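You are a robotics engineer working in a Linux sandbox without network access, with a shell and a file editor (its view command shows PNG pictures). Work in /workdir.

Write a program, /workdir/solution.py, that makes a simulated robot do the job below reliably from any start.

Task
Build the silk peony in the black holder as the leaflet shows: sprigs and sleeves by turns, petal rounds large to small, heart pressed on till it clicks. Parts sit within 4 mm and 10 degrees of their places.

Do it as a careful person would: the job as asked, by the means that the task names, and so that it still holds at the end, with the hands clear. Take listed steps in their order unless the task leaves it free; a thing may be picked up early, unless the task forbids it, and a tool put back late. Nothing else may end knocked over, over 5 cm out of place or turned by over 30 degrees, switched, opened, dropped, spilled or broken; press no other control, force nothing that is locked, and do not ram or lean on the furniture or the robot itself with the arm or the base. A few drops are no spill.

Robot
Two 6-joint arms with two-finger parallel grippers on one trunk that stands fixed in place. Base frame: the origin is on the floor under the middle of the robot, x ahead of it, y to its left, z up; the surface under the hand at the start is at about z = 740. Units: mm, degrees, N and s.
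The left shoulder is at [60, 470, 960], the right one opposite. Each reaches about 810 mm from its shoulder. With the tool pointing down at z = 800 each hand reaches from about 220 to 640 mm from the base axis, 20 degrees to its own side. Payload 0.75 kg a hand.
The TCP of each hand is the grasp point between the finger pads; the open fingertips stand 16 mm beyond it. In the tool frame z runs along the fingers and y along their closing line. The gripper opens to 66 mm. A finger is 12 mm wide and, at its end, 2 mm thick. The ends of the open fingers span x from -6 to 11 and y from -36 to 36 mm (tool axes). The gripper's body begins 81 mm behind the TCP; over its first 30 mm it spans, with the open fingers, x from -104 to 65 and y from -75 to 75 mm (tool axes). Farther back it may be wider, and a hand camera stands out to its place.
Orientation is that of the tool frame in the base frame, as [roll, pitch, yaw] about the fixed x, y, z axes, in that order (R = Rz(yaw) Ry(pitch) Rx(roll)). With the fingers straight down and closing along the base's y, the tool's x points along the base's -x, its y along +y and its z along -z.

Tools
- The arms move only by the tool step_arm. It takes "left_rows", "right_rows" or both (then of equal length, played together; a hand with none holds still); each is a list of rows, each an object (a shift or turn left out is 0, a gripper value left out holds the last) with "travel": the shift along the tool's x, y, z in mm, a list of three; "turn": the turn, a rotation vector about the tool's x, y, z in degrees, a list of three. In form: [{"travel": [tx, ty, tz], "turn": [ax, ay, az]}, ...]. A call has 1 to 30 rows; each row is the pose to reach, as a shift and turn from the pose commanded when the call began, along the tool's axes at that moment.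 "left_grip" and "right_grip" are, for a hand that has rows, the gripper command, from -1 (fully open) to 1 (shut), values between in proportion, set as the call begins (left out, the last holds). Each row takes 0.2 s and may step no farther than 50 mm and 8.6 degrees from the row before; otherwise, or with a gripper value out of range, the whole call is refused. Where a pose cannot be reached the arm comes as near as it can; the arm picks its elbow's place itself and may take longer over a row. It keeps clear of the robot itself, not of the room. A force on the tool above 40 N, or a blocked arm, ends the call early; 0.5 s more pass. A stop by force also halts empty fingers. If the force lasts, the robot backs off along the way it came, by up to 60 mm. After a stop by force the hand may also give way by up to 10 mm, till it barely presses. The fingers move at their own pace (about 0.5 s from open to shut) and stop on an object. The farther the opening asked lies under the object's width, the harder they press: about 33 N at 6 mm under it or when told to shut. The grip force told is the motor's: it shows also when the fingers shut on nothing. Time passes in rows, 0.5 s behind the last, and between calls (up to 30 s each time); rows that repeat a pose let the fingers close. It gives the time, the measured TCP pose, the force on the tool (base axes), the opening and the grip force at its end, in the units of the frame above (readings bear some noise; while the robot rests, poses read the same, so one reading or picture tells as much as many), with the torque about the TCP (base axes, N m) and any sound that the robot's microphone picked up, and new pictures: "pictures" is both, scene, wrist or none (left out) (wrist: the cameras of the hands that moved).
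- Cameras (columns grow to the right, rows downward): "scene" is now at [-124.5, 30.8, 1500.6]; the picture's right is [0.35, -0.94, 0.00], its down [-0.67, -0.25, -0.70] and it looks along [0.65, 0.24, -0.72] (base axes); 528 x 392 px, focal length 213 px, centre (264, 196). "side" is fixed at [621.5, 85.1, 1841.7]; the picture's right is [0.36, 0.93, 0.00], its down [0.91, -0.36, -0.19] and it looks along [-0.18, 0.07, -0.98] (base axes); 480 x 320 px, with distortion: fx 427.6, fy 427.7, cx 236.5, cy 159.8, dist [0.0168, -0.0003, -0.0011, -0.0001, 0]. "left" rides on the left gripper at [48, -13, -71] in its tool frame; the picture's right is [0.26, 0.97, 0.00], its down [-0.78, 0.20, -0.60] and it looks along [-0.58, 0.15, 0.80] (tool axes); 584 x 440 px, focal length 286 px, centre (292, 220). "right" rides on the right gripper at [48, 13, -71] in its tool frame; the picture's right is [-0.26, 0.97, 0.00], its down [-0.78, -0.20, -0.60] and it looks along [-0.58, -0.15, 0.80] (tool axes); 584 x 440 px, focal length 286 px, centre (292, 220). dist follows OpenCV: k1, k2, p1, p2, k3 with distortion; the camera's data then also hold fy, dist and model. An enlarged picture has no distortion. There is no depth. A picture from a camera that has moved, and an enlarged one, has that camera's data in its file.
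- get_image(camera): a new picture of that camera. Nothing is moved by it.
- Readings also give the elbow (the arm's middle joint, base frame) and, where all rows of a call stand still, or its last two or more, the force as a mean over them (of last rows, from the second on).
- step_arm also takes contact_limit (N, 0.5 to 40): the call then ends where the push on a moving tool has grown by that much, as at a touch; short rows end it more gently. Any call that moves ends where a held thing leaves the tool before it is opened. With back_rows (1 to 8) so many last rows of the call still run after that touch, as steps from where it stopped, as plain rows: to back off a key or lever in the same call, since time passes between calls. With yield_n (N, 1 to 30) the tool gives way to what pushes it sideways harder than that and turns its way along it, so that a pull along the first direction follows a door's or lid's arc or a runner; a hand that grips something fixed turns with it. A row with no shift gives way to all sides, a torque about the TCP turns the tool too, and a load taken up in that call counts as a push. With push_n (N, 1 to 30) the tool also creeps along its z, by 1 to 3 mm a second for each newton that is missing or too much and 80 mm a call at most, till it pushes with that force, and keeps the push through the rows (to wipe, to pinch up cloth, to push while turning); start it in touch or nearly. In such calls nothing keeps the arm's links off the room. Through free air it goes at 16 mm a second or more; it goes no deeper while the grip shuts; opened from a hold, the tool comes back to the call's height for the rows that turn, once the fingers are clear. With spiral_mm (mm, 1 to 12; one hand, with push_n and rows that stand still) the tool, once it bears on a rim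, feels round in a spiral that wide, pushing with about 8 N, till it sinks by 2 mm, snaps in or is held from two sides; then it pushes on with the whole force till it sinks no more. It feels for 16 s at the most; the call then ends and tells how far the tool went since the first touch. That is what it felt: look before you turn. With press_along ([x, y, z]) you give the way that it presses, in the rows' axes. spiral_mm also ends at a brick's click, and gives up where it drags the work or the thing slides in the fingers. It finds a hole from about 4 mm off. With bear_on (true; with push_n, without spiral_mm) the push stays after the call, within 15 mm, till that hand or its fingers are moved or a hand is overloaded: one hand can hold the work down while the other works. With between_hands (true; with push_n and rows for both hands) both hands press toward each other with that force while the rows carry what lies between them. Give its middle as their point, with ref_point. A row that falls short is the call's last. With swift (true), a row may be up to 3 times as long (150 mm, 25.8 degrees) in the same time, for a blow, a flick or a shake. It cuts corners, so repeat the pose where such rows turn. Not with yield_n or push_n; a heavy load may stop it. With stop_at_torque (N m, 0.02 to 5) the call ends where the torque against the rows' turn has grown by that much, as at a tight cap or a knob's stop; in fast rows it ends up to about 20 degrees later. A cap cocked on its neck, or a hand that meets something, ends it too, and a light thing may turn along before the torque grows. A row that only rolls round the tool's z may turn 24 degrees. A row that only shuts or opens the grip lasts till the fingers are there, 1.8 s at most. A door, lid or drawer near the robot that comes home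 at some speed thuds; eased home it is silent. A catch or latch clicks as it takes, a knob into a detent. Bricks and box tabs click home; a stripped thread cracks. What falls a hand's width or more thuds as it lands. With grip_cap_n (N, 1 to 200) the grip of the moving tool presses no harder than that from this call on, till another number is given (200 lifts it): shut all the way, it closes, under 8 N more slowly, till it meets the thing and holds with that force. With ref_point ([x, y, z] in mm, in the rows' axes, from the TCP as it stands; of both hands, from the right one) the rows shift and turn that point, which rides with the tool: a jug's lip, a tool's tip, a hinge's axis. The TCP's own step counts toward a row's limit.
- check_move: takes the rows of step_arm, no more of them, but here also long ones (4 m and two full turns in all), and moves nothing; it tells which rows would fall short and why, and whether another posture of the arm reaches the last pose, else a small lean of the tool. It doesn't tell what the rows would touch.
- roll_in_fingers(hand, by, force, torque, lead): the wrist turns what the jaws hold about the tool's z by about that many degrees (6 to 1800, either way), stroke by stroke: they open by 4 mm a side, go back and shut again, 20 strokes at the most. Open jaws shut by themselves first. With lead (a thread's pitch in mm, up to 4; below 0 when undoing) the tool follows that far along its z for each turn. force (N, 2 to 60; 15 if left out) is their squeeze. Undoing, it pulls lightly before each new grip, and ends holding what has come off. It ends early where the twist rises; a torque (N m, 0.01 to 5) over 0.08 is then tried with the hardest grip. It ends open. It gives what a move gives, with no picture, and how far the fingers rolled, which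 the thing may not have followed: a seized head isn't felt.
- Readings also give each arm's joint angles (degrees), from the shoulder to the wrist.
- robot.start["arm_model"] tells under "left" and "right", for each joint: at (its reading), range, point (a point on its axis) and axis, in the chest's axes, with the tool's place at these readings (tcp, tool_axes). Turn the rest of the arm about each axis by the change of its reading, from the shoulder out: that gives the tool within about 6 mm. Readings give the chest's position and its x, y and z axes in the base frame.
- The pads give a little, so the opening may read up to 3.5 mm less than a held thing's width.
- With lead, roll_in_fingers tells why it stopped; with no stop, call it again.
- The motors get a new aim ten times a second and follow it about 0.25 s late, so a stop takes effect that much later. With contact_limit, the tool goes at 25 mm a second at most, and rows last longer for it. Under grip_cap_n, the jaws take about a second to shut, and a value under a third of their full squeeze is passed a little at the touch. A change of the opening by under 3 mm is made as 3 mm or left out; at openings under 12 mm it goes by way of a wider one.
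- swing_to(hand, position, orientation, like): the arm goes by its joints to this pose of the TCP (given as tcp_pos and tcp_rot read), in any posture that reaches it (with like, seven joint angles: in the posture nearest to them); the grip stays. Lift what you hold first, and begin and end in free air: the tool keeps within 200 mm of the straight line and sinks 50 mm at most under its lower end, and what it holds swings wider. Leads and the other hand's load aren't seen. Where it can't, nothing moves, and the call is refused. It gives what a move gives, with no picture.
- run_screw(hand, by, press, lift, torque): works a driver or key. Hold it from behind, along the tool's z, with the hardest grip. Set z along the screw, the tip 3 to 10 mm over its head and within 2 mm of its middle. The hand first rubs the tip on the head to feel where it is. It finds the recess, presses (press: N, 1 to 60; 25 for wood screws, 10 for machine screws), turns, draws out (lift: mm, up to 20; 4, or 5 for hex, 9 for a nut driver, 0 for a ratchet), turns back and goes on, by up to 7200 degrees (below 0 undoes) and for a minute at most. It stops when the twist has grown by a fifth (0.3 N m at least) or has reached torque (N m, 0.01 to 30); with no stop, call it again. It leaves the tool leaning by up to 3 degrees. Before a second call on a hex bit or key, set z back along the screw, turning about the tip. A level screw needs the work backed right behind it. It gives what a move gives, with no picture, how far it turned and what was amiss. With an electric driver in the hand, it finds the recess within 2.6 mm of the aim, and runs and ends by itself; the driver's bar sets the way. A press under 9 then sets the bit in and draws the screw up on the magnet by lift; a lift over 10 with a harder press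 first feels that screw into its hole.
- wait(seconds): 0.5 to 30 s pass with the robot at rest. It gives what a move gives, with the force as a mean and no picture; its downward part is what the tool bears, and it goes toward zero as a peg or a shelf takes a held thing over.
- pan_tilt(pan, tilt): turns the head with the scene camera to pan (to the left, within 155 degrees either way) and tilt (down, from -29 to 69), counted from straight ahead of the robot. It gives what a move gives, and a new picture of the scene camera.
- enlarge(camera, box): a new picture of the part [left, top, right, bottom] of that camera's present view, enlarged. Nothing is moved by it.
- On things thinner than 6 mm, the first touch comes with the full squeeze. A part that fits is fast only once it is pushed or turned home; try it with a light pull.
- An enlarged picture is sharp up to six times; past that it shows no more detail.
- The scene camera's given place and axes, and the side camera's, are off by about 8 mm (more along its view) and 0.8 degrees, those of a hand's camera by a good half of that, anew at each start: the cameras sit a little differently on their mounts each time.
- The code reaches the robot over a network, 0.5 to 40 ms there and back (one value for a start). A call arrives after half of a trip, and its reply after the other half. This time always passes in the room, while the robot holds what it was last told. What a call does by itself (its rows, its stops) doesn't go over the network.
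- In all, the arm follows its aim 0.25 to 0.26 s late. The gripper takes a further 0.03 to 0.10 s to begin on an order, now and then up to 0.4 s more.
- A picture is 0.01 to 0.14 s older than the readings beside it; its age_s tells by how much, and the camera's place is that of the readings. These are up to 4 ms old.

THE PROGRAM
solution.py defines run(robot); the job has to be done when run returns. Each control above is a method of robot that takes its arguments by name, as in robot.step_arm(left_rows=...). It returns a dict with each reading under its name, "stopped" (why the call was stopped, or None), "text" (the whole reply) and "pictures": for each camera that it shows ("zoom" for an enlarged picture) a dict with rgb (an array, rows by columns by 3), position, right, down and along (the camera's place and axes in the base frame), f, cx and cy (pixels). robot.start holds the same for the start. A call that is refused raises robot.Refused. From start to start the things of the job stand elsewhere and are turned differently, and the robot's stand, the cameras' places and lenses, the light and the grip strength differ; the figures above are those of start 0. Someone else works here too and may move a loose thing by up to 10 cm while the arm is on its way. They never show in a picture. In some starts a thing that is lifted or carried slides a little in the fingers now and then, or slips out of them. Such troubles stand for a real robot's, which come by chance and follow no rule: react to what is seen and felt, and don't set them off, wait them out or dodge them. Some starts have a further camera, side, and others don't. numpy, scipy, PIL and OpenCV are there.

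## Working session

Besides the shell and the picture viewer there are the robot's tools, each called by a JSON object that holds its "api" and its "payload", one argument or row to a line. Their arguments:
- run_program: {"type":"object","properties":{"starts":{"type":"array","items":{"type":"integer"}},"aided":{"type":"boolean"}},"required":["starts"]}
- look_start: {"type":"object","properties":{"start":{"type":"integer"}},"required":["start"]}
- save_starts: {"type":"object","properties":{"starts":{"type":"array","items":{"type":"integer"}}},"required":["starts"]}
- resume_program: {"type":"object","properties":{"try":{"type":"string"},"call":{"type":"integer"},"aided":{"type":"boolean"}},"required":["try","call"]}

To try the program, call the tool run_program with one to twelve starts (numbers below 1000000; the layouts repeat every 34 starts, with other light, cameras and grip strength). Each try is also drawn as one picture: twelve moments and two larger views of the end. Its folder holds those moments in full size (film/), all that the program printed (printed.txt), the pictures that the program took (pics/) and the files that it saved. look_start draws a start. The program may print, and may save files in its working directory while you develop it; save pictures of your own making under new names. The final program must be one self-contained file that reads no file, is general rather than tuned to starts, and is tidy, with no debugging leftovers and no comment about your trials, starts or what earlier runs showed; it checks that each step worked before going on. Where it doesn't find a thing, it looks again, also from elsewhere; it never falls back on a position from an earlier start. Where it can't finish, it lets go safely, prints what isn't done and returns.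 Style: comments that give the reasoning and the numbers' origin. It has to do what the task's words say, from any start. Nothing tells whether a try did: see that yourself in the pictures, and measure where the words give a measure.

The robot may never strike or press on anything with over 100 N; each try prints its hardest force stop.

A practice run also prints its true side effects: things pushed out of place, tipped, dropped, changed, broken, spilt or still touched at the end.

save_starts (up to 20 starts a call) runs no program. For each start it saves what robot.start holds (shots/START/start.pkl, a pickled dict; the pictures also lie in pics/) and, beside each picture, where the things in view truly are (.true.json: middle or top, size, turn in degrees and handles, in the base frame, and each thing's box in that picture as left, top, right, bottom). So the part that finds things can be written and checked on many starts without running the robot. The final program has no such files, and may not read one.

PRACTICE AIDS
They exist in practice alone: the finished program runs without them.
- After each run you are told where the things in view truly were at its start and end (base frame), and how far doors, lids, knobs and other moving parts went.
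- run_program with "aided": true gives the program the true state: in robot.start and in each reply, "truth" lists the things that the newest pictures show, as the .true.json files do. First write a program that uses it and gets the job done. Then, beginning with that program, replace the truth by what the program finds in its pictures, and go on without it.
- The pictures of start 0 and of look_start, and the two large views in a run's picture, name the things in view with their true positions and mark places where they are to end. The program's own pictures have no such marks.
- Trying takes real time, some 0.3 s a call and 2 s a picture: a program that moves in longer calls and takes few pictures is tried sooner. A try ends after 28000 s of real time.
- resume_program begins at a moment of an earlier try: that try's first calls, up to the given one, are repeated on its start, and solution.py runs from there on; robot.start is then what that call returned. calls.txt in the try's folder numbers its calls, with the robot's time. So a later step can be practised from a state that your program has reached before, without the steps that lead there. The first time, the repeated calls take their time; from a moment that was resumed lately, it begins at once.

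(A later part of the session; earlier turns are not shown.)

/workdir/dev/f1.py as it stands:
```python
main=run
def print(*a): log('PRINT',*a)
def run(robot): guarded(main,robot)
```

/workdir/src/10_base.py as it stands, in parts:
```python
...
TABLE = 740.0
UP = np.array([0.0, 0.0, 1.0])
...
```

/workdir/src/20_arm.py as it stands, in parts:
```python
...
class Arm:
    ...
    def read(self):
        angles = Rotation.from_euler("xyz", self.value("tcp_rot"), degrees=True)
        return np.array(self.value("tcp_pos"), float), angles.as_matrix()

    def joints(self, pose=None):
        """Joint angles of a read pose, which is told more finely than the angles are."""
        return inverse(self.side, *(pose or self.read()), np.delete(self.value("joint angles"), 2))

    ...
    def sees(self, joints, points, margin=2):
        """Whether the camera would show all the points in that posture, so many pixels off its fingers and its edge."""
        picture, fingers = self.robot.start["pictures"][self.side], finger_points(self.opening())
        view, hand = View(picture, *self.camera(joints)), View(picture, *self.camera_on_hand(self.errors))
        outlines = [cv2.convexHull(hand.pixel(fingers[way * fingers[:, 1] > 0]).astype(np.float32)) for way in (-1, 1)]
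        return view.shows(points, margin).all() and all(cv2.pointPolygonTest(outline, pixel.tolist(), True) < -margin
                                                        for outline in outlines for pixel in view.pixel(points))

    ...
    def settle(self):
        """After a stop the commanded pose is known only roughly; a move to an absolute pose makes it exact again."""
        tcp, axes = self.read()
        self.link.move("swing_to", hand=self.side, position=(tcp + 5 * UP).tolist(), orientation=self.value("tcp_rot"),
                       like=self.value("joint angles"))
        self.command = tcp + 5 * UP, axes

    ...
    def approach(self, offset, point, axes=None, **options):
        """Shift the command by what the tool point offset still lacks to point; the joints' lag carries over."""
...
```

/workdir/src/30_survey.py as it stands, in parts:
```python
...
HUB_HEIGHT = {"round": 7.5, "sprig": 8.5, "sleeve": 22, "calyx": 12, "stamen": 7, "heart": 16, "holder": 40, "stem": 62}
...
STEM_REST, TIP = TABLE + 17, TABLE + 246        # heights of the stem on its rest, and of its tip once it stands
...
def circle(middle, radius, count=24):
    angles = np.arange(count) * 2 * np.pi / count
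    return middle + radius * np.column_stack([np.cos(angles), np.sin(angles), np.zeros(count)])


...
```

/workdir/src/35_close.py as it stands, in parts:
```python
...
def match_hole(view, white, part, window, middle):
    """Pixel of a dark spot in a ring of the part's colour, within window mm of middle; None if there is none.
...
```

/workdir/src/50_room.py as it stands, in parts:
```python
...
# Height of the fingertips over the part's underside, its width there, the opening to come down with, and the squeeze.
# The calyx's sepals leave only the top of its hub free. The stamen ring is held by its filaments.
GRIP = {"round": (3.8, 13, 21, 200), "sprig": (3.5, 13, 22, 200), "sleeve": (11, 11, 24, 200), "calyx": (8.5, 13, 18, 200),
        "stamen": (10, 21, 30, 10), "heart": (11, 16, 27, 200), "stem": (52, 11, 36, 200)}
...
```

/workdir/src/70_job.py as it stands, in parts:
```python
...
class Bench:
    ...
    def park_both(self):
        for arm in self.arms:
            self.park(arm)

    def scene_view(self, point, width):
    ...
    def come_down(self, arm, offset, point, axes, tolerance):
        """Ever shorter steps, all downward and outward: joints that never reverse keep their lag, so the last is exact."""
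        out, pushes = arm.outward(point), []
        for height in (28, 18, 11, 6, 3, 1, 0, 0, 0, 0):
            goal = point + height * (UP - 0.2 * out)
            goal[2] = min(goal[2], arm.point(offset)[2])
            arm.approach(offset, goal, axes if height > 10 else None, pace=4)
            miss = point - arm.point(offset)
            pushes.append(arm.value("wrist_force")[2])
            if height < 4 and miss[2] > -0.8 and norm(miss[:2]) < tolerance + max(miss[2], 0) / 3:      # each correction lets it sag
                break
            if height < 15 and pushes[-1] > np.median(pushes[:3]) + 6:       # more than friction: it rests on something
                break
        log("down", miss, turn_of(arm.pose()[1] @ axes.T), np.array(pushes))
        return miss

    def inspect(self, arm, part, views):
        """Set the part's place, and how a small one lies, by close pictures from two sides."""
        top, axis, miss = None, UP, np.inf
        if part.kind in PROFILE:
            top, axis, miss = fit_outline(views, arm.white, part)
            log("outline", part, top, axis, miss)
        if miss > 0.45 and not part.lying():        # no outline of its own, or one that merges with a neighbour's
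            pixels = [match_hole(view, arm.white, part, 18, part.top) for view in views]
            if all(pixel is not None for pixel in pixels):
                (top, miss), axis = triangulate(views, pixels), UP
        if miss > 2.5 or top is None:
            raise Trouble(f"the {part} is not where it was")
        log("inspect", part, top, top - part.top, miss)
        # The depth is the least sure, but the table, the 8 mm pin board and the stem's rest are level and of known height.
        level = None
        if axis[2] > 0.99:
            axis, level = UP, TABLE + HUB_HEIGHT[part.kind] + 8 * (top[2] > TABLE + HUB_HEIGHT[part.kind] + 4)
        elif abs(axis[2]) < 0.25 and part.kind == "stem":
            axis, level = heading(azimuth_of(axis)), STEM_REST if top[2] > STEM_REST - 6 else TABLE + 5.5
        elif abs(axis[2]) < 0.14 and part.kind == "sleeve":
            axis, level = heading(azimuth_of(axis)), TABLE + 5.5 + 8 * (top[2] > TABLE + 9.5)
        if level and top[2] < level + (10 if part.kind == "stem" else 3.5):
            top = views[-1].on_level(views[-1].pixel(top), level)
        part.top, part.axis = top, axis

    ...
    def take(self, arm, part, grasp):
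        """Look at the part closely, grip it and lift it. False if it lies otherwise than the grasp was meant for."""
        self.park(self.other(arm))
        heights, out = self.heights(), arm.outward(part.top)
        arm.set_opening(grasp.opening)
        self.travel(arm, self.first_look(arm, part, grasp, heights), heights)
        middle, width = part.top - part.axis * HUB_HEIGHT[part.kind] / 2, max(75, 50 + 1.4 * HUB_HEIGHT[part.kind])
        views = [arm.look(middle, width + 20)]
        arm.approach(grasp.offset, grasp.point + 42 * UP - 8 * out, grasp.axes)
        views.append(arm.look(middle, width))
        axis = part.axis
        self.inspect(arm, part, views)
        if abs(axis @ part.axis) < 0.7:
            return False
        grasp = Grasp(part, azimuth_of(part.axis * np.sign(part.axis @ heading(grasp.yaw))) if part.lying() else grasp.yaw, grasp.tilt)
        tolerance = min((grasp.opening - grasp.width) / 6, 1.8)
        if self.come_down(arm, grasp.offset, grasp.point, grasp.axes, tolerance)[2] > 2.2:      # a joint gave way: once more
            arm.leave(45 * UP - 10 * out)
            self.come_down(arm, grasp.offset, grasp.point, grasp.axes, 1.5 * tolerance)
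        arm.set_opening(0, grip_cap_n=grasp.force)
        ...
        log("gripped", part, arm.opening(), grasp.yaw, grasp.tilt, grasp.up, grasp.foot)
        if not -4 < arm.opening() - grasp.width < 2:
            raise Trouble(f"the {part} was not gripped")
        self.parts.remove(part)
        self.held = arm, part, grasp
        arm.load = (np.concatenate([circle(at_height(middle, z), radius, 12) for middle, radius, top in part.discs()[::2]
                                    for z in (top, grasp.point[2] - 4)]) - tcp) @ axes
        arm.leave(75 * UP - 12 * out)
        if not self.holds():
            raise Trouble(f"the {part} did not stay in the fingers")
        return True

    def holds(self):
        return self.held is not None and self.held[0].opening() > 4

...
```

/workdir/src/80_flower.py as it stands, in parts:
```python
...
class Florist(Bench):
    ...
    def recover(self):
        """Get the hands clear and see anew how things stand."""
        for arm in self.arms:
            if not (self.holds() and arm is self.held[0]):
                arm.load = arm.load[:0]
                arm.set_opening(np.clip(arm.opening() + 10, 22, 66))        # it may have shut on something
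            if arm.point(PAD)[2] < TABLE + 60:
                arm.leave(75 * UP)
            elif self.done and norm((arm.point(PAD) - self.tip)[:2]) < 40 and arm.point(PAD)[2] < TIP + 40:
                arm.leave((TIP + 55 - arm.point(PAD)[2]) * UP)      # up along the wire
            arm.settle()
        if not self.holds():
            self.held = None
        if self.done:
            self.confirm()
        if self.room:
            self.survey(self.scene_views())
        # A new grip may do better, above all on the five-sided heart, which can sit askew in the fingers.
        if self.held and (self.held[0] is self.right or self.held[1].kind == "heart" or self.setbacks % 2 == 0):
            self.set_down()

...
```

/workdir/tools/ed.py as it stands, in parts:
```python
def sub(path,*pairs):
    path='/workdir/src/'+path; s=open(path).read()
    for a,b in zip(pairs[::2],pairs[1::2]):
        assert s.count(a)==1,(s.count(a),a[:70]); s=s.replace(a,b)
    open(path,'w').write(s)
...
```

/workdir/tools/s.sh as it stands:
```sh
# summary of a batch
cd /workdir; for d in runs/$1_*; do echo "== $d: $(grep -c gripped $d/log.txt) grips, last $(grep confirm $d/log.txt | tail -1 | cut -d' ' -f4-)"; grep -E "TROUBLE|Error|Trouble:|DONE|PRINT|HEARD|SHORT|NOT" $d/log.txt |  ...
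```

```bash
cd /workdir; python3 tools/steps.py 051_start106 left 924 930; python3 - <<'E'
exec(open('/workdir/tools/ed.py').read())
sub('80_flower.py',
'''        for arm in self.arms:
            if not (self.holds() and arm is self.held[0]):
''','''        if not self.holds():
            self.held = None
        for arm in self.arms:
            if not (self.held and arm is self.held[0]):
''',
'''            arm.settle()
        if not self.holds():
            self.held = None
''','''            arm.settle()
''')
sub('70_job.py',
'''pushes[-1] > np.median(pushes[:3]) + 6:       # more than friction: it rests on something''',
'''pushes[-1] > max(np.median(pushes[:3]), 3) + 6:       # sinking joints read 3 N or more; this is a touch''',
'''match_hole(view, arm.white, part, 18, part.top)''','''match_hole(view, arm.white, part, 26 if part.width else 18, part.top)''',
'''        level = None
        if axis[2] > 0.99:
            axis, level = UP, TABLE + HUB_HEIGHT[part.kind] + 8 * (top[2] > TABLE + HUB_HEIGHT[part.kind] + 4)
''','''        level, height = None, top[2] - 2 * miss
        if axis[2] > 0.99:
            axis, level = UP, TABLE + HUB_HEIGHT[part.kind] + 8 * (height > TABLE + HUB_HEIGHT[part.kind] + 4)
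''',
'''STEM_REST if top[2] > STEM_REST - 6 else''','''STEM_REST if top[2] > STEM_REST - 6 else''',
'''        if level and top[2] < level + (10 if''','''        if level and height < level + (10 if''',
'''        arm.approach(grasp.offset, grasp.point + 42 * UP - 8 * out, grasp.axes)
''','''        arm.approach(grasp.offset, grasp.point + 42 * UP - 8 * out, grasp.axes)
        if not arm.sees(arm.joints(), circle(part.top, 6, 8)):      # the camera sits 13 mm aside: let it look between the fingers
            arm.approach(grasp.offset, grasp.point + 42 * UP + 0.45 * arm.mount[0][1] * grasp.axes[:, 1], grasp.axes)
''')
sub('50_room.py','''"calyx": (8.5, 13, 18, 200)''','''"calyx": (8.5, 13, 18, 12)''',
'''# The calyx's sepals leave only the top of its hub free. The stamen''','''# The calyx's sepals leave only the top of its hub free, and a hard squeeze wedges the fingers on them. The stamen''')
E
grep -n "calyx's sepals" -A1 src/50_room.py; sh tools/b2.sh dev/f1.py
```

```text
q [27.01 52.38 66.41 -3.46 42.33 -4.45]
924 pad [604.13 203.92 746.88] d [ 2.33 -0.16  0.42] dq [ 0.03  0.19 -0.37 -0.51 -0.15  0.34] F [-14.5   7.5   4.5] w 21.4 
925 pad [602.81 202.34 744.68] d [-1.32 -1.58 -2.2 ] dq [ 0.22  0.21  0.03 -0.14 -0.12  0.31] F [-12.9   7.5   4.5] w 21.4 
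926 pad [603.76 201.27 745.08] d [ 0.95 -1.07  0.41] dq [ 0.01  0.06 -0.13  0.13 -0.21  0.03] F [-2.   1.   2.6] w 11.8 
927 pad [590.56 207.36 789.54] d [-13.2    6.08  44.46] dq [ 0.04 -6.5   3.07  0.44  5.04 -0.47] F [14.8 -8.6 -5.7] w 0.0 
928 pad [588.64 208.43 789.23] d [-1.91  1.08 -0.31] dq [ 0.02 -0.1   0.15 -0.06  0.45  0.02] F [ 6.9 -3.4 -4.8] w 22.1 
929 pad [587.93 208.31 829.23] d [-0.72 -0.12 39.99] dq [ 0.09 -3.24 -2.18  0.12  5.92 -0.09] F [ 0.4 -0.2 -6.8] w 22.1 
137:# The calyx's sepals leave only the top of its hub free, and a hard squeeze wedges the fingers on them. The stamen ring is held by its filaments.
138-GRIP = {"round": (3.8, 13, 21, 200), "sprig": (3.5, 13, 22, 200), "sleeve": (11, 11, 24, 200), "calyx": (8.5, 13, 18, 12),
```

{"api": "run_program", "payload": {
  "starts": [136,138,141,142,143,146,147,148,149,151,152,153]
}}

```text
start 136: the program ran to its end; ended at 668 s after 479 calls; force stops 0; side effects: none; picture: runs/055_start136/film.png
truly, at the start (base frame, mm): stem holder middle [482.0, 182.0, 760.0], turned -54.0 degrees; flower stem middle [295.0, 288.0, 757.0], turned -175.0 degrees; leaf sprig middle [379.0, -153.0, 746.0], turned -90.0 degrees; stem sleeve middle [358.0, 137.0, 751.0], turned -123.0 degrees; leaf sprig middle [462.0, -119.0, 746.0], turned 79.0 degrees; stem sleeve middle [288.0, -22.0, 759.0], turned 35.0 degrees; leaf sprig middle [588.0, -137.0, 746.0], turned -90.0 degrees; stem sleeve middle [303.0, -277.0, 751.0], turned 98.0 degrees; calyx middle [399.0, -27.0, 746.0], turned -97.0 degrees; petal round middle [682.0, 514.0, 747.0], turned -161.0 degrees; petal round middle [407.0, 345.0, 751.0], turned -70.0 degrees; petal round middle [369.0, 507.0, 754.0], turned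 34.0 degrees; petal round middle [569.0, 335.0, 754.0], turned -9.0 degrees; petal round middle [563.0, 24.0, 753.0], turned 1.0 degrees; petal round middle [378.0, 41.0, 752.0], turned -158.0 degrees; petal round middle [595.0, 139.0, 750.0], turned 92.0 degrees
truly, at the end (base frame, mm): stem holder middle [482.0, 182.0, 760.0], turned -54.0 degrees; flower stem middle [482.0, 182.0, 868.0], turned -73.0 degrees; leaf sprig middle [482.0, 182.0, 818.0], turned -81.0 degrees; leaf sprig middle [482.0, 181.0, 849.0], turned 167.0 degrees; stem sleeve middle [482.0, 182.0, 863.0], turned 69.0 degrees; leaf sprig middle [455.0, -8.0, 746.0], turned -124.0 degrees; stem sleeve middle [303.0, -277.0, 751.0], turned 98.0 degrees; calyx middle [399.0, -27.0, 746.0], turned -97.0 degrees; petal round middle [682.0, 514.0, 747.0], turned -161.0 degrees; petal round middle [407.0, 345.0, 751.0], turned -70.0 degrees; petal round middle [369.0, 507.0, 754.0], turned 34.0 degrees; petal round middle [569.0, 335.0, 754.0], turned -9.0 degrees; petal round middle [374.0, 240.0, 753.0], turned -2.0 degrees; petal round middle [378.0, 41.0, 752.0], turned -158.0 degrees; petal round middle [582.0, 245.0, 750.0], turned 107.0 degrees; stamen ring middle [524.0, -220.0, 748.0], turned 140.0 degrees

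start 138: the program ran to its end; ended at 1811 s after 1295 calls; force stops 0; side effects: none; picture: runs/055_start138/film.png
truly, at the start (base frame, mm): stem holder middle [520.0, 38.0, 760.0], turned 12.0 degrees; flower stem middle [299.0, 177.0, 757.0], turned -175.0 degrees; leaf sprig middle [395.0, -233.0, 746.0], turned -104.0 degrees; stem sleeve middle [289.0, -112.0, 759.0], turned 36.0 degrees; leaf sprig middle [464.0, -257.0, 746.0], turned -94.0 degrees; stem sleeve middle [330.0, -140.0, 745.0], turned 90.0 degrees; leaf sprig middle [530.0, -244.0, 746.0], turned -94.0 degrees; stem sleeve middle [322.0, -356.0, 751.0], turned 168.0 degrees; calyx middle [601.0, -247.0, 746.0], turned 167.0 degrees; petal round middle [637.0, 402.0, 747.0], turned -135.0 degrees; petal round middle [414.0, 229.0, 751.0], turned -62.0 degrees; petal round middle [399.0, 401.0, 754.0], turned 23.0 degrees; petal round middle [554.0, 214.0, 754.0], turned -7.0 degrees; petal round middle [571.0, -114.0, 753.0], turned 10.0 degrees; petal round middle [403.0, 17.0, 752.0], turned -49.0 degrees; petal round middle [450.0, -78.0, 750.0], turned 127.0 degrees
truly, at the end (base frame, mm): stem holder middle [520.0, 38.0, 760.0], turned 12.0 degrees; flower stem middle [521.0, 38.0, 868.0], turned -81.0 degrees; leaf sprig middle [521.0, 38.0, 818.0], turned -42.0 degrees; stem sleeve middle [521.0, 38.0, 832.0], turned 70.0 degrees; leaf sprig middle [521.0, 38.0, 849.0], turned 18.0 degrees; stem sleeve middle [521.0, 38.0, 863.0], turned -52.0 degrees; leaf sprig middle [521.0, 38.0, 879.0], turned -105.0 degrees; stem sleeve middle [521.0, 38.0, 893.0], turned -70.0 degrees; calyx middle [521.0, 38.0, 910.0], turned -115.0 degrees; petal round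 middle [521.0, 38.0, 923.0], turned -169.0 degrees; petal round middle [521.0, 38.0, 935.0], turned -35.0 degrees; petal round middle [521.0, 38.0, 945.0], turned 12.0 degrees; petal round middle [520.0, 38.0, 953.0], turned -22.0 degrees; petal round middle [520.0, 38.0, 959.0], turned 76.0 degrees; petal round middle [520.0, 38.0, 965.0], turned -50.0 degrees; petal round middle [521.0, 38.0, 971.0], turned 174.0 degrees

start 141: the program ran to its end; ended at 1662 s after 1175 calls; force stops 0; side effects: none; picture: runs/055_start141/film.png
truly, at the start (base frame, mm): stem holder middle [493.0, 100.0, 760.0], turned 69.0 degrees; flower stem middle [302.0, 209.0, 757.0], turned 179.0 degrees; leaf sprig middle [394.0, -190.0, 746.0], turned -90.0 degrees; stem sleeve middle [325.0, 62.0, 751.0], turned 164.0 degrees; leaf sprig middle [450.0, -192.0, 746.0], turned -94.0 degrees; stem sleeve middle [284.0, -46.0, 751.0], turned -44.0 degrees; leaf sprig middle [594.0, -199.0, 746.0], turned -70.0 degrees; stem sleeve middle [274.0, -251.0, 751.0], turned -12.0 degrees; calyx middle [419.0, -311.0, 746.0], turned -42.0 degrees; petal round middle [713.0, 428.0, 747.0], turned 82.0 degrees; petal round middle [428.0, 322.0, 751.0], turned -49.0 degrees; petal round middle [446.0, 511.0, 754.0], turned 47.0 degrees; petal round middle [590.0, 253.0, 754.0], turned -70.0 degrees; petal round middle [577.0, -48.0, 753.0], turned -75.0 degrees; petal round middle [399.0, -36.0, 752.0], turned -4.0 degrees; petal round middle [471.0, -62.0, 750.0], turned 115.0 degrees
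truly, at the end (base frame, mm): stem holder middle [493.0, 100.0, 760.0], turned 69.0 degrees; flower stem middle [493.0, 100.0, 868.0], turned -78.0 degrees; leaf sprig middle [493.0, 100.0, 818.0], turned -39.0 degrees; stem sleeve middle [494.0, 101.0, 832.0], turned 179.0 degrees; leaf sprig middle [493.0, 100.0, 849.0], turned -158.0 degrees; stem sleeve middle [494.0, 100.0, 863.0], turned -4.0 degrees; leaf sprig middle [494.0, 100.0, 879.0], turned 80.0 degrees; stem sleeve middle [493.0, 100.0, 893.0], turned -25.0 degrees; calyx middle [493.0, 101.0, 910.0], turned 51.0 degrees; petal round middle [493.0, 101.0, 923.0], turned 46.0 degrees; petal round middle [494.0, 100.0, 935.0], turned -64.0 degrees; petal round middle [494.0, 100.0, 945.0], turned 2.0 degrees; petal round middle [493.0, 101.0, 953.0], turned -87.0 degrees; petal round middle [494.0, 101.0, 959.0], turned -46.0 degrees; petal round middle [493.0, 101.0, 965.0], turned -2.0 degrees; petal round middle [493.0, 100.0, 971.0], turned 133.0 degrees

start 142: the program ran to its end; ended at 1643 s after 1197 calls; force stops 0; side effects: none; picture: runs/055_start142/film.png
truly, at the start (base frame, mm): stem holder middle [405.0, 145.0, 760.0], turned -88.0 degrees; flower stem middle [299.0, 229.0, 757.0], turned 175.0 degrees; leaf sprig middle [400.0, -208.0, 746.0], turned -91.0 degrees; stem sleeve middle [301.0, -14.0, 759.0], turned 137.0 degrees; leaf sprig middle [455.0, -210.0, 746.0], turned -92.0 degrees; stem sleeve middle [360.0, -101.0, 751.0], turned 137.0 degrees; leaf sprig middle [535.0, -206.0, 746.0], turned 93.0 degrees; stem sleeve middle [307.0, -314.0, 751.0], turned -56.0 degrees; calyx middle [626.0, -264.0, 746.0], turned -115.0 degrees; petal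 round middle [637.0, 433.0, 747.0], turned -119.0 degrees; petal round middle [426.0, 299.0, 751.0], turned -82.0 degrees; petal round middle [416.0, 444.0, 754.0], turned 31.0 degrees; petal round middle [562.0, 242.0, 754.0], turned 108.0 degrees; petal round middle [569.0, 10.0, 753.0], turned -64.0 degrees; petal round middle [385.0, -30.0, 752.0], turned 44.0 degrees; petal round middle [469.0, -32.0, 750.0], turned 49.0 degrees
truly, at the end (base frame, mm): stem holder middle [405.0, 145.0, 760.0], turned -88.0 degrees; flower stem middle [406.0, 144.0, 868.0], turned -97.0 degrees; leaf sprig middle [406.0, 144.0, 818.0], turned -44.0 degrees; stem sleeve middle [406.0, 144.0, 832.0], turned 158.0 degrees; leaf sprig middle [406.0, 144.0, 849.0], turned 16.0 degrees; stem sleeve middle [406.0, 144.0, 863.0], turned 158.0 degrees; leaf sprig middle [406.0, 145.0, 879.0], turned -105.0 degrees; stem sleeve middle [405.0, 145.0, 893.0], turned -102.0 degrees; calyx middle [406.0, 144.0, 910.0], turned -54.0 degrees; petal round middle [405.0, 144.0, 923.0], turned -157.0 degrees; petal round middle [406.0, 144.0, 935.0], turned -86.0 degrees; petal round middle [406.0, 144.0, 945.0], turned 22.0 degrees; petal round middle [406.0, 145.0, 953.0], turned 106.0 degrees; petal round middle [406.0, 144.0, 959.0], turned -64.0 degrees; petal round middle [405.0, 144.0, 965.0], turned 59.0 degrees; petal round middle [405.0, 144.0, 971.0], turned 12.0 degrees

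start 143: the program ran to its end; ended at 1902 s after 1383 calls; force stops 0; side effects: none; picture: runs/055_start143/film.png
truly, at the start (base frame, mm): stem holder middle [442.0, 44.0, 760.0], turned 5.0 degrees; flower stem middle [298.0, 63.0, 757.0], turned 178.0 degrees; leaf sprig middle [399.0, -318.0, 746.0], turned -86.0 degrees; stem sleeve middle [367.0, -58.0, 751.0], turned 52.0 degrees; leaf sprig middle [464.0, -329.0, 746.0], turned -92.0 degrees; stem sleeve middle [263.0, -137.0, 751.0], turned 54.0 degrees; leaf sprig middle [557.0, -301.0, 746.0], turned -107.0 degrees; stem sleeve middle [307.0, -401.0, 751.0], turned 155.0 degrees; calyx middle [488.0, -188.0, 746.0], turned -152.0 degrees; petal round middle [645.0, 329.0, 747.0], turned 90.0 degrees; petal round middle [413.0, 195.0, 751.0], turned -65.0 degrees; petal round middle [372.0, 359.0, 754.0], turned -57.0 degrees; petal round middle [600.0, 58.0, 754.0], turned -7.0 degrees; petal round middle [588.0, -58.0, 753.0], turned 32.0 degrees; petal round middle [386.0, -135.0, 752.0], turned 17.0 degrees; petal round middle [478.0, -68.0, 750.0], turned 67.0 degrees
truly, at the end (base frame, mm): stem holder middle [442.0, 44.0, 760.0], turned 5.0 degrees; flower stem middle [442.0, 44.0, 868.0], turned -89.0 degrees; leaf sprig middle [442.0, 44.0, 818.0], turned -50.0 degrees; stem sleeve middle [442.0, 44.0, 832.0], turned 62.0 degrees; leaf sprig middle [442.0, 43.0, 849.0], turned -177.0 degrees; stem sleeve middle [442.0, 44.0, 863.0], turned 108.0 degrees; leaf sprig middle [442.0, 43.0, 879.0], turned -103.0 degrees; stem sleeve middle [442.0, 44.0, 893.0], turned 171.0 degrees; calyx middle [442.0, 43.0, 910.0], turned -101.0 degrees; petal round middle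 [442.0, 44.0, 923.0], turned 59.0 degrees; petal round middle [442.0, 44.0, 935.0], turned -89.0 degrees; petal round middle [443.0, 44.0, 945.0], turned -32.0 degrees; petal round middle [442.0, 43.0, 953.0], turned 7.0 degrees; petal round middle [443.0, 43.0, 959.0], turned 3.0 degrees; petal round middle [442.0, 44.0, 965.0], turned 19.0 degrees; petal round middle [442.0, 44.0, 971.0], turned 171.0 degrees

start 146: the program ran to its end; ended at 1710 s after 1223 calls; force stops 0; side effects: none; picture: runs/055_start146/film.png
truly, at the start (base frame, mm): stem holder middle [562.0, 134.0, 760.0], turned -97.0 degrees; flower stem middle [355.0, 233.0, 757.0], turned 180.0 degrees; leaf sprig middle [442.0, -186.0, 746.0], turned -92.0 degrees; stem sleeve middle [331.0, -62.0, 751.0], turned -15.0 degrees; leaf sprig middle [511.0, -217.0, 746.0], turned -96.0 degrees; stem sleeve middle [467.0, -83.0, 751.0], turned -16.0 degrees; leaf sprig middle [600.0, -146.0, 746.0], turned -84.0 degrees; stem sleeve middle [356.0, -337.0, 751.0], turned -40.0 degrees; calyx middle [528.0, -104.0, 746.0], turned -48.0 degrees; petal round middle [652.0, 416.0, 747.0], turned -108.0 degrees; petal round middle [463.0, 295.0, 751.0], turned -65.0 degrees; petal round middle [478.0, 451.0, 754.0], turned 8.0 degrees; petal round middle [607.0, 263.0, 754.0], turned 133.0 degrees; petal round middle [619.0, -10.0, 753.0], turned -32.0 degrees; petal round middle [413.0, 78.0, 752.0], turned -14.0 degrees; petal round middle [421.0, 4.0, 750.0], turned 83.0 degrees
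truly, at the end (base frame, mm): stem holder middle [562.0, 134.0, 760.0], turned -97.0 degrees; flower stem middle [562.0, 134.0, 868.0], turned -73.0 degrees; leaf sprig middle [562.0, 134.0, 818.0], turned -55.0 degrees; stem sleeve middle [562.0, 134.0, 832.0], turned 11.0 degrees; leaf sprig middle [563.0, 134.0, 879.0], turned -114.0 degrees; stem sleeve middle [563.0, 134.0, 863.0], turned 2.0 degrees; leaf sprig middle [562.0, 134.0, 849.0], turned -7.0 degrees; stem sleeve middle [562.0, 135.0, 893.0], turned 40.0 degrees; calyx middle [562.0, 134.0, 910.0], turned -14.0 degrees; petal round middle [561.0, 134.0, 923.0], turned -142.0 degrees; petal round middle [562.0, 135.0, 935.0], turned -48.0 degrees; petal round middle [562.0, 134.0, 945.0], turned 6.0 degrees; petal round middle [562.0, 134.0, 953.0], turned 149.0 degrees; petal round middle [562.0, 134.0, 959.0], turned -13.0 degrees; petal round middle [563.0, 134.0, 965.0], turned 0.0 degrees; petal round middle [563.0, 134.0, 971.0], turned 104.0 degrees

start 147: the program ran to its end; ended at 1849 s after 1379 calls; force stops 0; side effects: none; picture: runs/055_start147/film.png
truly, at the start (base frame, mm): stem holder middle [455.0, 14.0, 760.0], turned 0.0 degrees; flower stem middle [297.0, 137.0, 757.0], turned -178.0 degrees; leaf sprig middle [393.0, -245.0, 746.0], turned -90.0 degrees; stem sleeve middle [441.0, 87.0, 751.0], turned 168.0 degrees; leaf sprig middle [459.0, -280.0, 746.0], turned -95.0 degrees; stem sleeve middle [355.0, -180.0, 751.0], turned -14.0 degrees; leaf sprig middle [577.0, -278.0, 746.0], turned 126.0 degrees; stem sleeve middle [269.0, -360.0, 751.0], turned 133.0 degrees; calyx middle [361.0, -351.0, 746.0], turned 104.0 degrees; petal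 round middle [589.0, 400.0, 747.0], turned -179.0 degrees; petal round middle [433.0, 197.0, 751.0], turned 25.0 degrees; petal round middle [389.0, 363.0, 754.0], turned -115.0 degrees; petal round middle [614.0, 264.0, 754.0], turned 22.0 degrees; petal round middle [574.0, -20.0, 753.0], turned -86.0 degrees; petal round middle [414.0, -110.0, 752.0], turned -134.0 degrees; petal round middle [529.0, -118.0, 750.0], turned 33.0 degrees
truly, at the end (base frame, mm): stem holder middle [455.0, 14.0, 760.0], turned 0.0 degrees; flower stem middle [455.0, 14.0, 868.0], turned -88.0 degrees; leaf sprig middle [456.0, 14.0, 818.0], turned -38.0 degrees; stem sleeve middle [456.0, 14.0, 863.0], turned -169.0 degrees; leaf sprig middle [456.0, 13.0, 849.0], turned -167.0 degrees; stem sleeve middle [455.0, 14.0, 832.0], turned 18.0 degrees; leaf sprig middle [456.0, 14.0, 879.0], turned -102.0 degrees; stem sleeve middle [456.0, 14.0, 893.0], turned 110.0 degrees; calyx middle [456.0, 14.0, 910.0], turned -173.0 degrees; petal round middle [456.0, 13.0, 923.0], turned 153.0 degrees; petal round middle [456.0, 14.0, 935.0], turned 41.0 degrees; petal round middle [455.0, 14.0, 945.0], turned -117.0 degrees; petal round middle [455.0, 14.0, 953.0], turned -8.0 degrees; petal round middle [455.0, 14.0, 959.0], turned -67.0 degrees; petal round middle [456.0, 14.0, 965.0], turned -64.0 degrees; petal round middle [455.0, 14.0, 971.0], turned 43.0 degrees

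start 148: the program ran to its end; ended at 1606 s after 1191 calls; force stops 0; side effects: none; picture: runs/055_start148/film.png
truly, at the start (base frame, mm): stem holder middle [432.0, 153.0, 760.0], turned -110.0 degrees; flower stem middle [297.0, 242.0, 757.0], turned -176.0 degrees; leaf sprig middle [393.0, -145.0, 746.0], turned -90.0 degrees; stem sleeve middle [281.0, 32.0, 745.0], turned -90.0 degrees; leaf sprig middle [459.0, -144.0, 746.0], turned -103.0 degrees; stem sleeve middle [268.0, -128.0, 751.0], turned -96.0 degrees; leaf sprig middle [536.0, -131.0, 746.0], turned -81.0 degrees; stem sleeve middle [406.0, -37.0, 751.0], turned 62.0 degrees; calyx middle [427.0, -274.0, 746.0], turned -155.0 degrees; petal round middle [651.0, 478.0, 747.0], turned -158.0 degrees; petal round middle [394.0, 351.0, 751.0], turned 0.0 degrees; petal round middle [406.0, 497.0, 754.0], turned 79.0 degrees; petal round middle [566.0, 300.0, 754.0], turned -70.0 degrees; petal round middle [588.0, 6.0, 753.0], turned -102.0 degrees; petal round middle [394.0, 21.0, 752.0], turned 170.0 degrees; petal round middle [486.0, 28.0, 750.0], turned 159.0 degrees
truly, at the end (base frame, mm): stem holder middle [432.0, 153.0, 760.0], turned -110.0 degrees; flower stem middle [432.0, 153.0, 868.0], turned -20.0 degrees; leaf sprig middle [432.0, 153.0, 818.0], turned -61.0 degrees; stem sleeve middle [432.0, 153.0, 832.0], turned -154.0 degrees; leaf sprig middle [432.0, 153.0, 849.0], turned 16.0 degrees; stem sleeve middle [432.0, 154.0, 893.0], turned -53.0 degrees; leaf sprig middle [432.0, 153.0, 879.0], turned -109.0 degrees; stem sleeve middle [432.0, 153.0, 863.0], turned 75.0 degrees; calyx middle [432.0, 152.0, 910.0], turned -109.0 degrees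; petal round middle [432.0, 153.0, 923.0], turned 161.0 degrees; petal round middle [432.0, 153.0, 935.0], turned 12.0 degrees; petal round middle [432.0, 153.0, 945.0], turned 66.0 degrees; petal round middle [432.0, 154.0, 953.0], turned -95.0 degrees; petal round middle [432.0, 154.0, 959.0], turned 101.0 degrees; petal round middle [432.0, 154.0, 965.0], turned 111.0 degrees; petal round middle [432.0, 154.0, 971.0], turned 147.0 degrees

start 149: the program ran to its end; ended at 1358 s after 1040 calls; force stops 0; side effects: none; picture: runs/055_start149/film.png
truly, at the start (base frame, mm): stem holder middle [521.0, 54.0, 760.0], turned -72.0 degrees; flower stem middle [301.0, 142.0, 757.0], turned -179.0 degrees; leaf sprig middle [395.0, -296.0, 746.0], turned -87.0 degrees; stem sleeve middle [407.0, -17.0, 751.0], turned 144.0 degrees; leaf sprig middle [462.0, -260.0, 746.0], turned -88.0 degrees; stem sleeve middle [372.0, -146.0, 751.0], turned -105.0 degrees; leaf sprig middle [618.0, -207.0, 746.0], turned -90.0 degrees; stem sleeve middle [292.0, -355.0, 751.0], turned -43.0 degrees; calyx middle [300.0, -15.0, 746.0], turned 94.0 degrees; petal round middle [560.0, 412.0, 747.0], turned 165.0 degrees; petal round middle [431.0, 226.0, 751.0], turned -74.0 degrees; petal round middle [389.0, 410.0, 754.0], turned 98.0 degrees; petal round middle [578.0, 219.0, 754.0], turned 68.0 degrees; petal round middle [558.0, -64.0, 753.0], turned -2.0 degrees; petal round middle [387.0, -82.0, 752.0], turned 39.0 degrees; petal round middle [470.0, -83.0, 750.0], turned 65.0 degrees
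truly, at the end (base frame, mm): stem holder middle [521.0, 54.0, 760.0], turned -72.0 degrees; flower stem middle [517.0, 56.0, 868.0], turned -83.0 degrees; leaf sprig middle [518.0, 55.0, 849.0], turned -173.0 degrees; stem sleeve middle [519.0, 54.0, 832.0], turned 153.0 degrees; leaf sprig middle [519.0, 54.0, 818.0], turned -46.0 degrees; stem sleeve middle [517.0, 56.0, 863.0], turned -86.0 degrees; leaf sprig middle [517.0, 56.0, 879.0], turned -104.0 degrees; stem sleeve middle [517.0, 56.0, 893.0], turned -14.0 degrees; calyx middle [516.0, 57.0, 910.0], turned 137.0 degrees; petal round middle [515.0, 57.0, 923.0], turned 144.0 degrees; petal round middle [515.0, 57.0, 935.0], turned -56.0 degrees; petal round middle [515.0, 58.0, 945.0], turned 98.0 degrees; petal round middle [515.0, 58.0, 953.0], turned 52.0 degrees; petal round middle [514.0, 58.0, 959.0], turned -129.0 degrees; petal round middle [467.0, 132.0, 752.0], turned 55.0 degrees; petal round middle [470.0, -83.0, 750.0], turned 65.0 degrees

start 151: the program ran to its end; ended at 799 s after 603 calls; force stops 0; side effects: none; picture: runs/055_start151/film.png
truly, at the start (base frame, mm): stem holder middle [537.0, 127.0, 760.0], turned 173.0 degrees; flower stem middle [297.0, 205.0, 757.0], turned -173.0 degrees; leaf sprig middle [388.0, -172.0, 746.0], turned -87.0 degrees; stem sleeve middle [297.0, -75.0, 759.0], turned 157.0 degrees; leaf sprig middle [460.0, -217.0, 746.0], turned -86.0 degrees; stem sleeve middle [309.0, -176.0, 759.0], turned -40.0 degrees; leaf sprig middle [577.0, -174.0, 746.0], turned 113.0 degrees; stem sleeve middle [342.0, -307.0, 751.0], turned 169.0 degrees; calyx middle [471.0, -101.0, 746.0], turned 29.0 degrees; petal round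 middle [610.0, 448.0, 747.0], turned -33.0 degrees; petal round middle [443.0, 299.0, 751.0], turned -85.0 degrees; petal round middle [417.0, 467.0, 754.0], turned -107.0 degrees; petal round middle [580.0, 288.0, 754.0], turned 91.0 degrees; petal round middle [569.0, -15.0, 753.0], turned 67.0 degrees; petal round middle [388.0, -26.0, 752.0], turned 58.0 degrees; petal round middle [379.0, 56.0, 750.0], turned -37.0 degrees
truly, at the end (base frame, mm): stem holder middle [537.0, 127.0, 760.0], turned 173.0 degrees; flower stem middle [537.0, 127.0, 868.0], turned -75.0 degrees; leaf sprig middle [537.0, 127.0, 818.0], turned -87.0 degrees; stem sleeve middle [536.0, 127.0, 832.0], turned -177.0 degrees; leaf sprig middle [460.0, -217.0, 746.0], turned -86.0 degrees; stem sleeve middle [536.0, 126.0, 863.0], turned -21.0 degrees; leaf sprig middle [537.0, 127.0, 849.0], turned -36.0 degrees; stem sleeve middle [342.0, -307.0, 751.0], turned 169.0 degrees; calyx middle [433.0, 143.0, 746.0], turned 24.0 degrees; petal round middle [610.0, 448.0, 747.0], turned -33.0 degrees; petal round middle [443.0, 299.0, 751.0], turned -85.0 degrees; petal round middle [417.0, 467.0, 754.0], turned -107.0 degrees; petal round middle [580.0, 288.0, 754.0], turned 91.0 degrees; petal round middle [569.0, -15.0, 753.0], turned 67.0 degrees; petal round middle [378.0, -23.0, 752.0], turned 63.0 degrees; petal round middle [379.0, 56.0, 750.0], turned -37.0 degrees

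start 152: the program ran to its end; ended at 1725 s after 1236 calls; force stops 0; side effects: none; picture: runs/055_start152/film.png
truly, at the start (base frame, mm): stem holder middle [451.0, 61.0, 760.0], turned -61.0 degrees; flower stem middle [306.0, 150.0, 757.0], turned 174.0 degrees; leaf sprig middle [392.0, -250.0, 746.0], turned 80.0 degrees; stem sleeve middle [297.0, 2.0, 751.0], turned 8.0 degrees; leaf sprig middle [467.0, -282.0, 746.0], turned -86.0 degrees; stem sleeve middle [275.0, -113.0, 751.0], turned 128.0 degrees; leaf sprig middle [545.0, -311.0, 746.0], turned -68.0 degrees; stem sleeve middle [260.0, -372.0, 751.0], turned 135.0 degrees; calyx middle [624.0, -171.0, 746.0], turned -131.0 degrees; petal round middle [584.0, 436.0, 747.0], turned -36.0 degrees; petal round middle [418.0, 214.0, 751.0], turned 164.0 degrees; petal round middle [388.0, 387.0, 754.0], turned 41.0 degrees; petal round middle [565.0, 243.0, 754.0], turned -161.0 degrees; petal round middle [601.0, -39.0, 753.0], turned 5.0 degrees; petal round middle [394.0, -76.0, 752.0], turned 15.0 degrees; petal round middle [481.0, -125.0, 750.0], turned 30.0 degrees
truly, at the end (base frame, mm): stem holder middle [451.0, 61.0, 760.0], turned -61.0 degrees; flower stem middle [451.0, 61.0, 868.0], turned -94.0 degrees; leaf sprig middle [452.0, 61.0, 818.0], turned 133.0 degrees; stem sleeve middle [452.0, 62.0, 832.0], turned 30.0 degrees; leaf sprig middle [451.0, 61.0, 849.0], turned -167.0 degrees; stem sleeve middle [452.0, 62.0, 863.0], turned -105.0 degrees; leaf sprig middle [451.0, 62.0, 879.0], turned 73.0 degrees; stem sleeve middle [451.0, 62.0, 893.0], turned 107.0 degrees; calyx middle [451.0, 62.0, 910.0], turned -104.0 degrees; petal round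 middle [451.0, 62.0, 923.0], turned -76.0 degrees; petal round middle [452.0, 61.0, 935.0], turned 155.0 degrees; petal round middle [451.0, 62.0, 945.0], turned 38.0 degrees; petal round middle [451.0, 62.0, 953.0], turned 176.0 degrees; petal round middle [452.0, 61.0, 959.0], turned -19.0 degrees; petal round middle [451.0, 62.0, 965.0], turned -18.0 degrees; petal round middle [451.0, 62.0, 971.0], turned -59.0 degrees

start 153: the program ran to its end; ended at 1791 s after 1300 calls; force stops 0; side effects: none; picture: runs/055_start153/film.png
truly, at the start (base frame, mm): stem holder middle [520.0, 48.0, 760.0], turned 74.0 degrees; flower stem middle [301.0, 132.0, 757.0], turned 177.0 degrees; leaf sprig middle [405.0, -225.0, 746.0], turned -98.0 degrees; stem sleeve middle [355.0, -143.0, 751.0], turned -109.0 degrees; leaf sprig middle [468.0, -222.0, 746.0], turned -86.0 degrees; stem sleeve middle [263.0, -101.0, 751.0], turned -121.0 degrees; leaf sprig middle [543.0, -205.0, 746.0], turned -95.0 degrees; stem sleeve middle [359.0, -333.0, 751.0], turned 151.0 degrees; calyx middle [443.0, -343.0, 746.0], turned 141.0 degrees; petal round middle [709.0, 346.0, 747.0], turned -178.0 degrees; petal round middle [424.0, 233.0, 751.0], turned -82.0 degrees; petal round middle [353.0, 390.0, 754.0], turned -135.0 degrees; petal round middle [595.0, 215.0, 754.0], turned -5.0 degrees; petal round middle [571.0, -83.0, 753.0], turned 2.0 degrees; petal round middle [389.0, -26.0, 752.0], turned 15.0 degrees; petal round middle [465.0, -98.0, 750.0], turned 96.0 degrees
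truly, at the end (base frame, mm): stem holder middle [520.0, 48.0, 760.0], turned 74.0 degrees; flower stem middle [520.0, 48.0, 868.0], turned -80.0 degrees; leaf sprig middle [520.0, 48.0, 818.0], turned -41.0 degrees; stem sleeve middle [520.0, 49.0, 863.0], turned -87.0 degrees; leaf sprig middle [520.0, 48.0, 849.0], turned -162.0 degrees; stem sleeve middle [520.0, 48.0, 832.0], turned -72.0 degrees; leaf sprig middle [521.0, 48.0, 879.0], turned -101.0 degrees; stem sleeve middle [520.0, 48.0, 893.0], turned -113.0 degrees; calyx middle [520.0, 48.0, 910.0], turned -131.0 degrees; petal round middle [519.0, 48.0, 923.0], turned 155.0 degrees; petal round middle [520.0, 48.0, 935.0], turned -72.0 degrees; petal round middle [520.0, 48.0, 945.0], turned -111.0 degrees; petal round middle [520.0, 49.0, 953.0], turned -21.0 degrees; petal round middle [519.0, 48.0, 959.0], turned 48.0 degrees; petal round middle [520.0, 48.0, 965.0], turned 15.0 degrees; petal round middle [520.0, 48.0, 971.0], turned 158.0 degrees
```

```bash
cd /workdir; sh tools/s.sh 055 14 190
```

```text
== runs/055_start136: 10 grips, last ('sleeve', 0) 18.0
459 656s SHORT 30 out of reach, approached as far as the arm can: row 2 (row 2: the arm is stretched; short by 4.0 mm and 1.0 degrees)
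460 657s SHORT 5 out of reach, approached as far as the arm can: row 3 (row 3: the arm is stretched; short by 3.0 mm and 1.0 degrees)
461 657s TROUBLE the sprig is not where it was
462 658s TROUBLE it found no way there; nothing moved
463 659s TROUBLE it found no way there; nothing moved
464 660s TROUBLE it found no way there; nothing moved
465 660s TROUBLE it found no way there; nothing moved
466 662s TROUBLE it found no way there; nothing moved
467 662s TROUBLE it found no way there; nothing moved
468 663s TROUBLE it found no way there; nothing moved
469 664s PRINT While letting go: it found no way there; nothing moved.
470 668s SHORT 30 out of reach, approached as far as the arm can: row 16 (row 16: joint 5 at its end (1 is at the shoulder); short by 33.0 mm and 7.0 degrees)
471 668s SHORT 6 out of reach, approached as far as the arm can: row 1 (row 1: joint 5 at its end (1 is at the shoulder); short by 17.0 mm and 5.0 degrees)
471 668s PRINT Not finished: it found no way there; nothing moved. Still to go on: sprig, sleeve, calyx, 122 mm petal round, 112 mm petal round, 98 mm petal round, 84 mm petal round, 70 mm p
== runs/055_start138: 26 grips, last ('heart', 0) 18.5
116 182s TROUBLE the stem did not go in
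330 483s TROUBLE the sprig is not where it was
865 1230s TROUBLE the 98 mm petal round did not go in
1274 1789s HEARD ['heard: snap']
1295 1811s PRINT The peony is built, and its heart has clicked home.
== runs/055_start141: 25 grips, last ('heart', 0) 20.5
1160 1644s HEARD ['heard: snap']
1175 1662s PRINT The peony is built, and its heart has clicked home.
== runs/055_start142: 25 grips, last ('heart', 0) 19.0
223 325s HEARD ['heard: thud']
349 498s TROUBLE the sprig did not go in
1181 1626s HEARD ['heard: snap']
1197 1643s PRINT The peony is built, and its heart has clicked home.
== runs/055_start143: 30 grips, last ('heart', 0) 20.0
135 207s TROUBLE the left arm stopped short: stopped in row 4 (left hand): the held thing left the tool; the commanded pose is now the measured one
152 226s TROUBLE the right hand finds no place to watch from
850 1196s TROUBLE the 98 mm petal round is not where it was
1141 1591s TROUBLE the underside of the 42 mm petal round is not in sight
1167 1632s TROUBLE the underside of the 42 mm petal round is not in sight
1364 1882s HEARD ['heard: snap']
1383 1902s PRINT The peony is built, and its heart has clicked home.
== runs/055_start146: 24 grips, last ('heart', 0) 18.5
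216 329s HEARD ['heard: thud']
353 524s SHORT 4 out of reach, approached as far as the arm can: row 2 (row 2: the arm would meet the other arm; short by 6.0 mm and 0.0 degrees)
354 524s SHORT 4 out of reach, approached as far as the arm can: row 2 (row 2: the arm would meet the other arm; short by 6.0 mm and 0.0 degrees)
355 525s SHORT 4 out of reach, approached as far as the arm can: row 2 (row 2: the arm would meet the other arm; short by 6.0 mm and 0.0 degrees)
356 526s SHORT 4 out of reach, approached as far as the arm can: row 1 (row 1: the arm would meet the other arm; short by 3.0 mm and 0.0 degrees)
445 663s TROUBLE the sprig is not where it was
1204 1688s HEARD ['heard: snap']
1223 1710s PRINT The peony is built, and its heart has clicked home.
== runs/055_start147: 29 grips, last ('heart', 0) 19.0
255 385s TROUBLE the sprig is not where it was
327 466s HEARD ['heard: thud']
1357 1826s HEARD ['heard: snap']
1379 1849s PRINT The peony is built, and its heart has clicked home.
== runs/055_start148: 26 grips, last ('heart', 0) 19.5
466 653s TROUBLE the sprig was not gripped
1170 1586s HEARD ['heard: snap']
1191 1606s PRINT The peony is built, and its heart has clicked home.
== runs/055_start149: 19 grips, last ('round', 70) 13.5
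222 324s HEARD ['heard: thud']
936 1301s TROUBLE the 56 mm petal round cannot be reached
949 1306s TROUBLE the 56 mm petal round cannot be reached
962 1314s TROUBLE the 56 mm petal round cannot be reached
975 1322s TROUBLE the 56 mm petal round cannot be reached
988 1329s TROUBLE the 56 mm petal round cannot be reached
1001 1337s TROUBLE the 56 mm petal round cannot be reached
1014 1344s TROUBLE the 56 mm petal round cannot be reached
1027 1351s TROUBLE the 56 mm petal round cannot be reached
1040 1358s PRINT Not finished: the 56 mm petal round cannot be reached. Still to go on: 56 mm petal round, 42 mm petal round, stamen, heart
== runs/055_start151: 7 grips, last ('sleeve', 0) 13.5
197 307s HEARD ['heard: thud']
387 568s TROUBLE the sleeve did not go in
448 647s TROUBLE the sprig cannot be reached
468 668s TROUBLE the sprig cannot be reached
488 688s TROUBLE the sprig cannot be reached
508 708s TROUBLE the sprig cannot be reached
528 728s TROUBLE the sprig cannot be reached
548 749s TROUBLE the sprig cannot be reached
568 769s TROUBLE the sprig cannot be reached
588 789s TROUBLE the sprig cannot be reached
603 798s PRINT Not finished: the sprig cannot be reached. Still to go on: sprig, sleeve, calyx, 122 mm petal round, 112 mm petal round, 98 mm petal round, 84 mm petal round, 70 mm petal roun
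== runs/055_start152: 25 grips, last ('heart', 0) 19.5
220 323s TROUBLE the sprig did not go in
263 376s HEARD ['heard: thud']
1224 1710s HEARD ['heard: snap']
1236 1725s PRINT The peony is built, and its heart has clicked home.
== runs/055_start153: 31 grips, last ('heart', 0) 19.0
310 461s SHORT 4 out of reach, approached as far as the arm can: row 3 (row 3: the arm would meet the other arm; short by 6.0 mm and 0.0 degrees)
311 462s SHORT 3 out of reach, approached as far as the arm can: row 1 (row 1: the arm would meet the other arm; short by 3.0 mm and 0.0 degrees)
1020 1464s TROUBLE the stamen was not gripped
1050 1499s TROUBLE the stamen was not gripped
1083 1536s TROUBLE the stamen was not gripped
1105 1562s TROUBLE the stamen is not where it was
1127 1588s TROUBLE the stamen is not where it was
1272 1765s HEARD ['heard: snap']
1300 1791s PRINT The peony is built, and its heart has clicked home.
```

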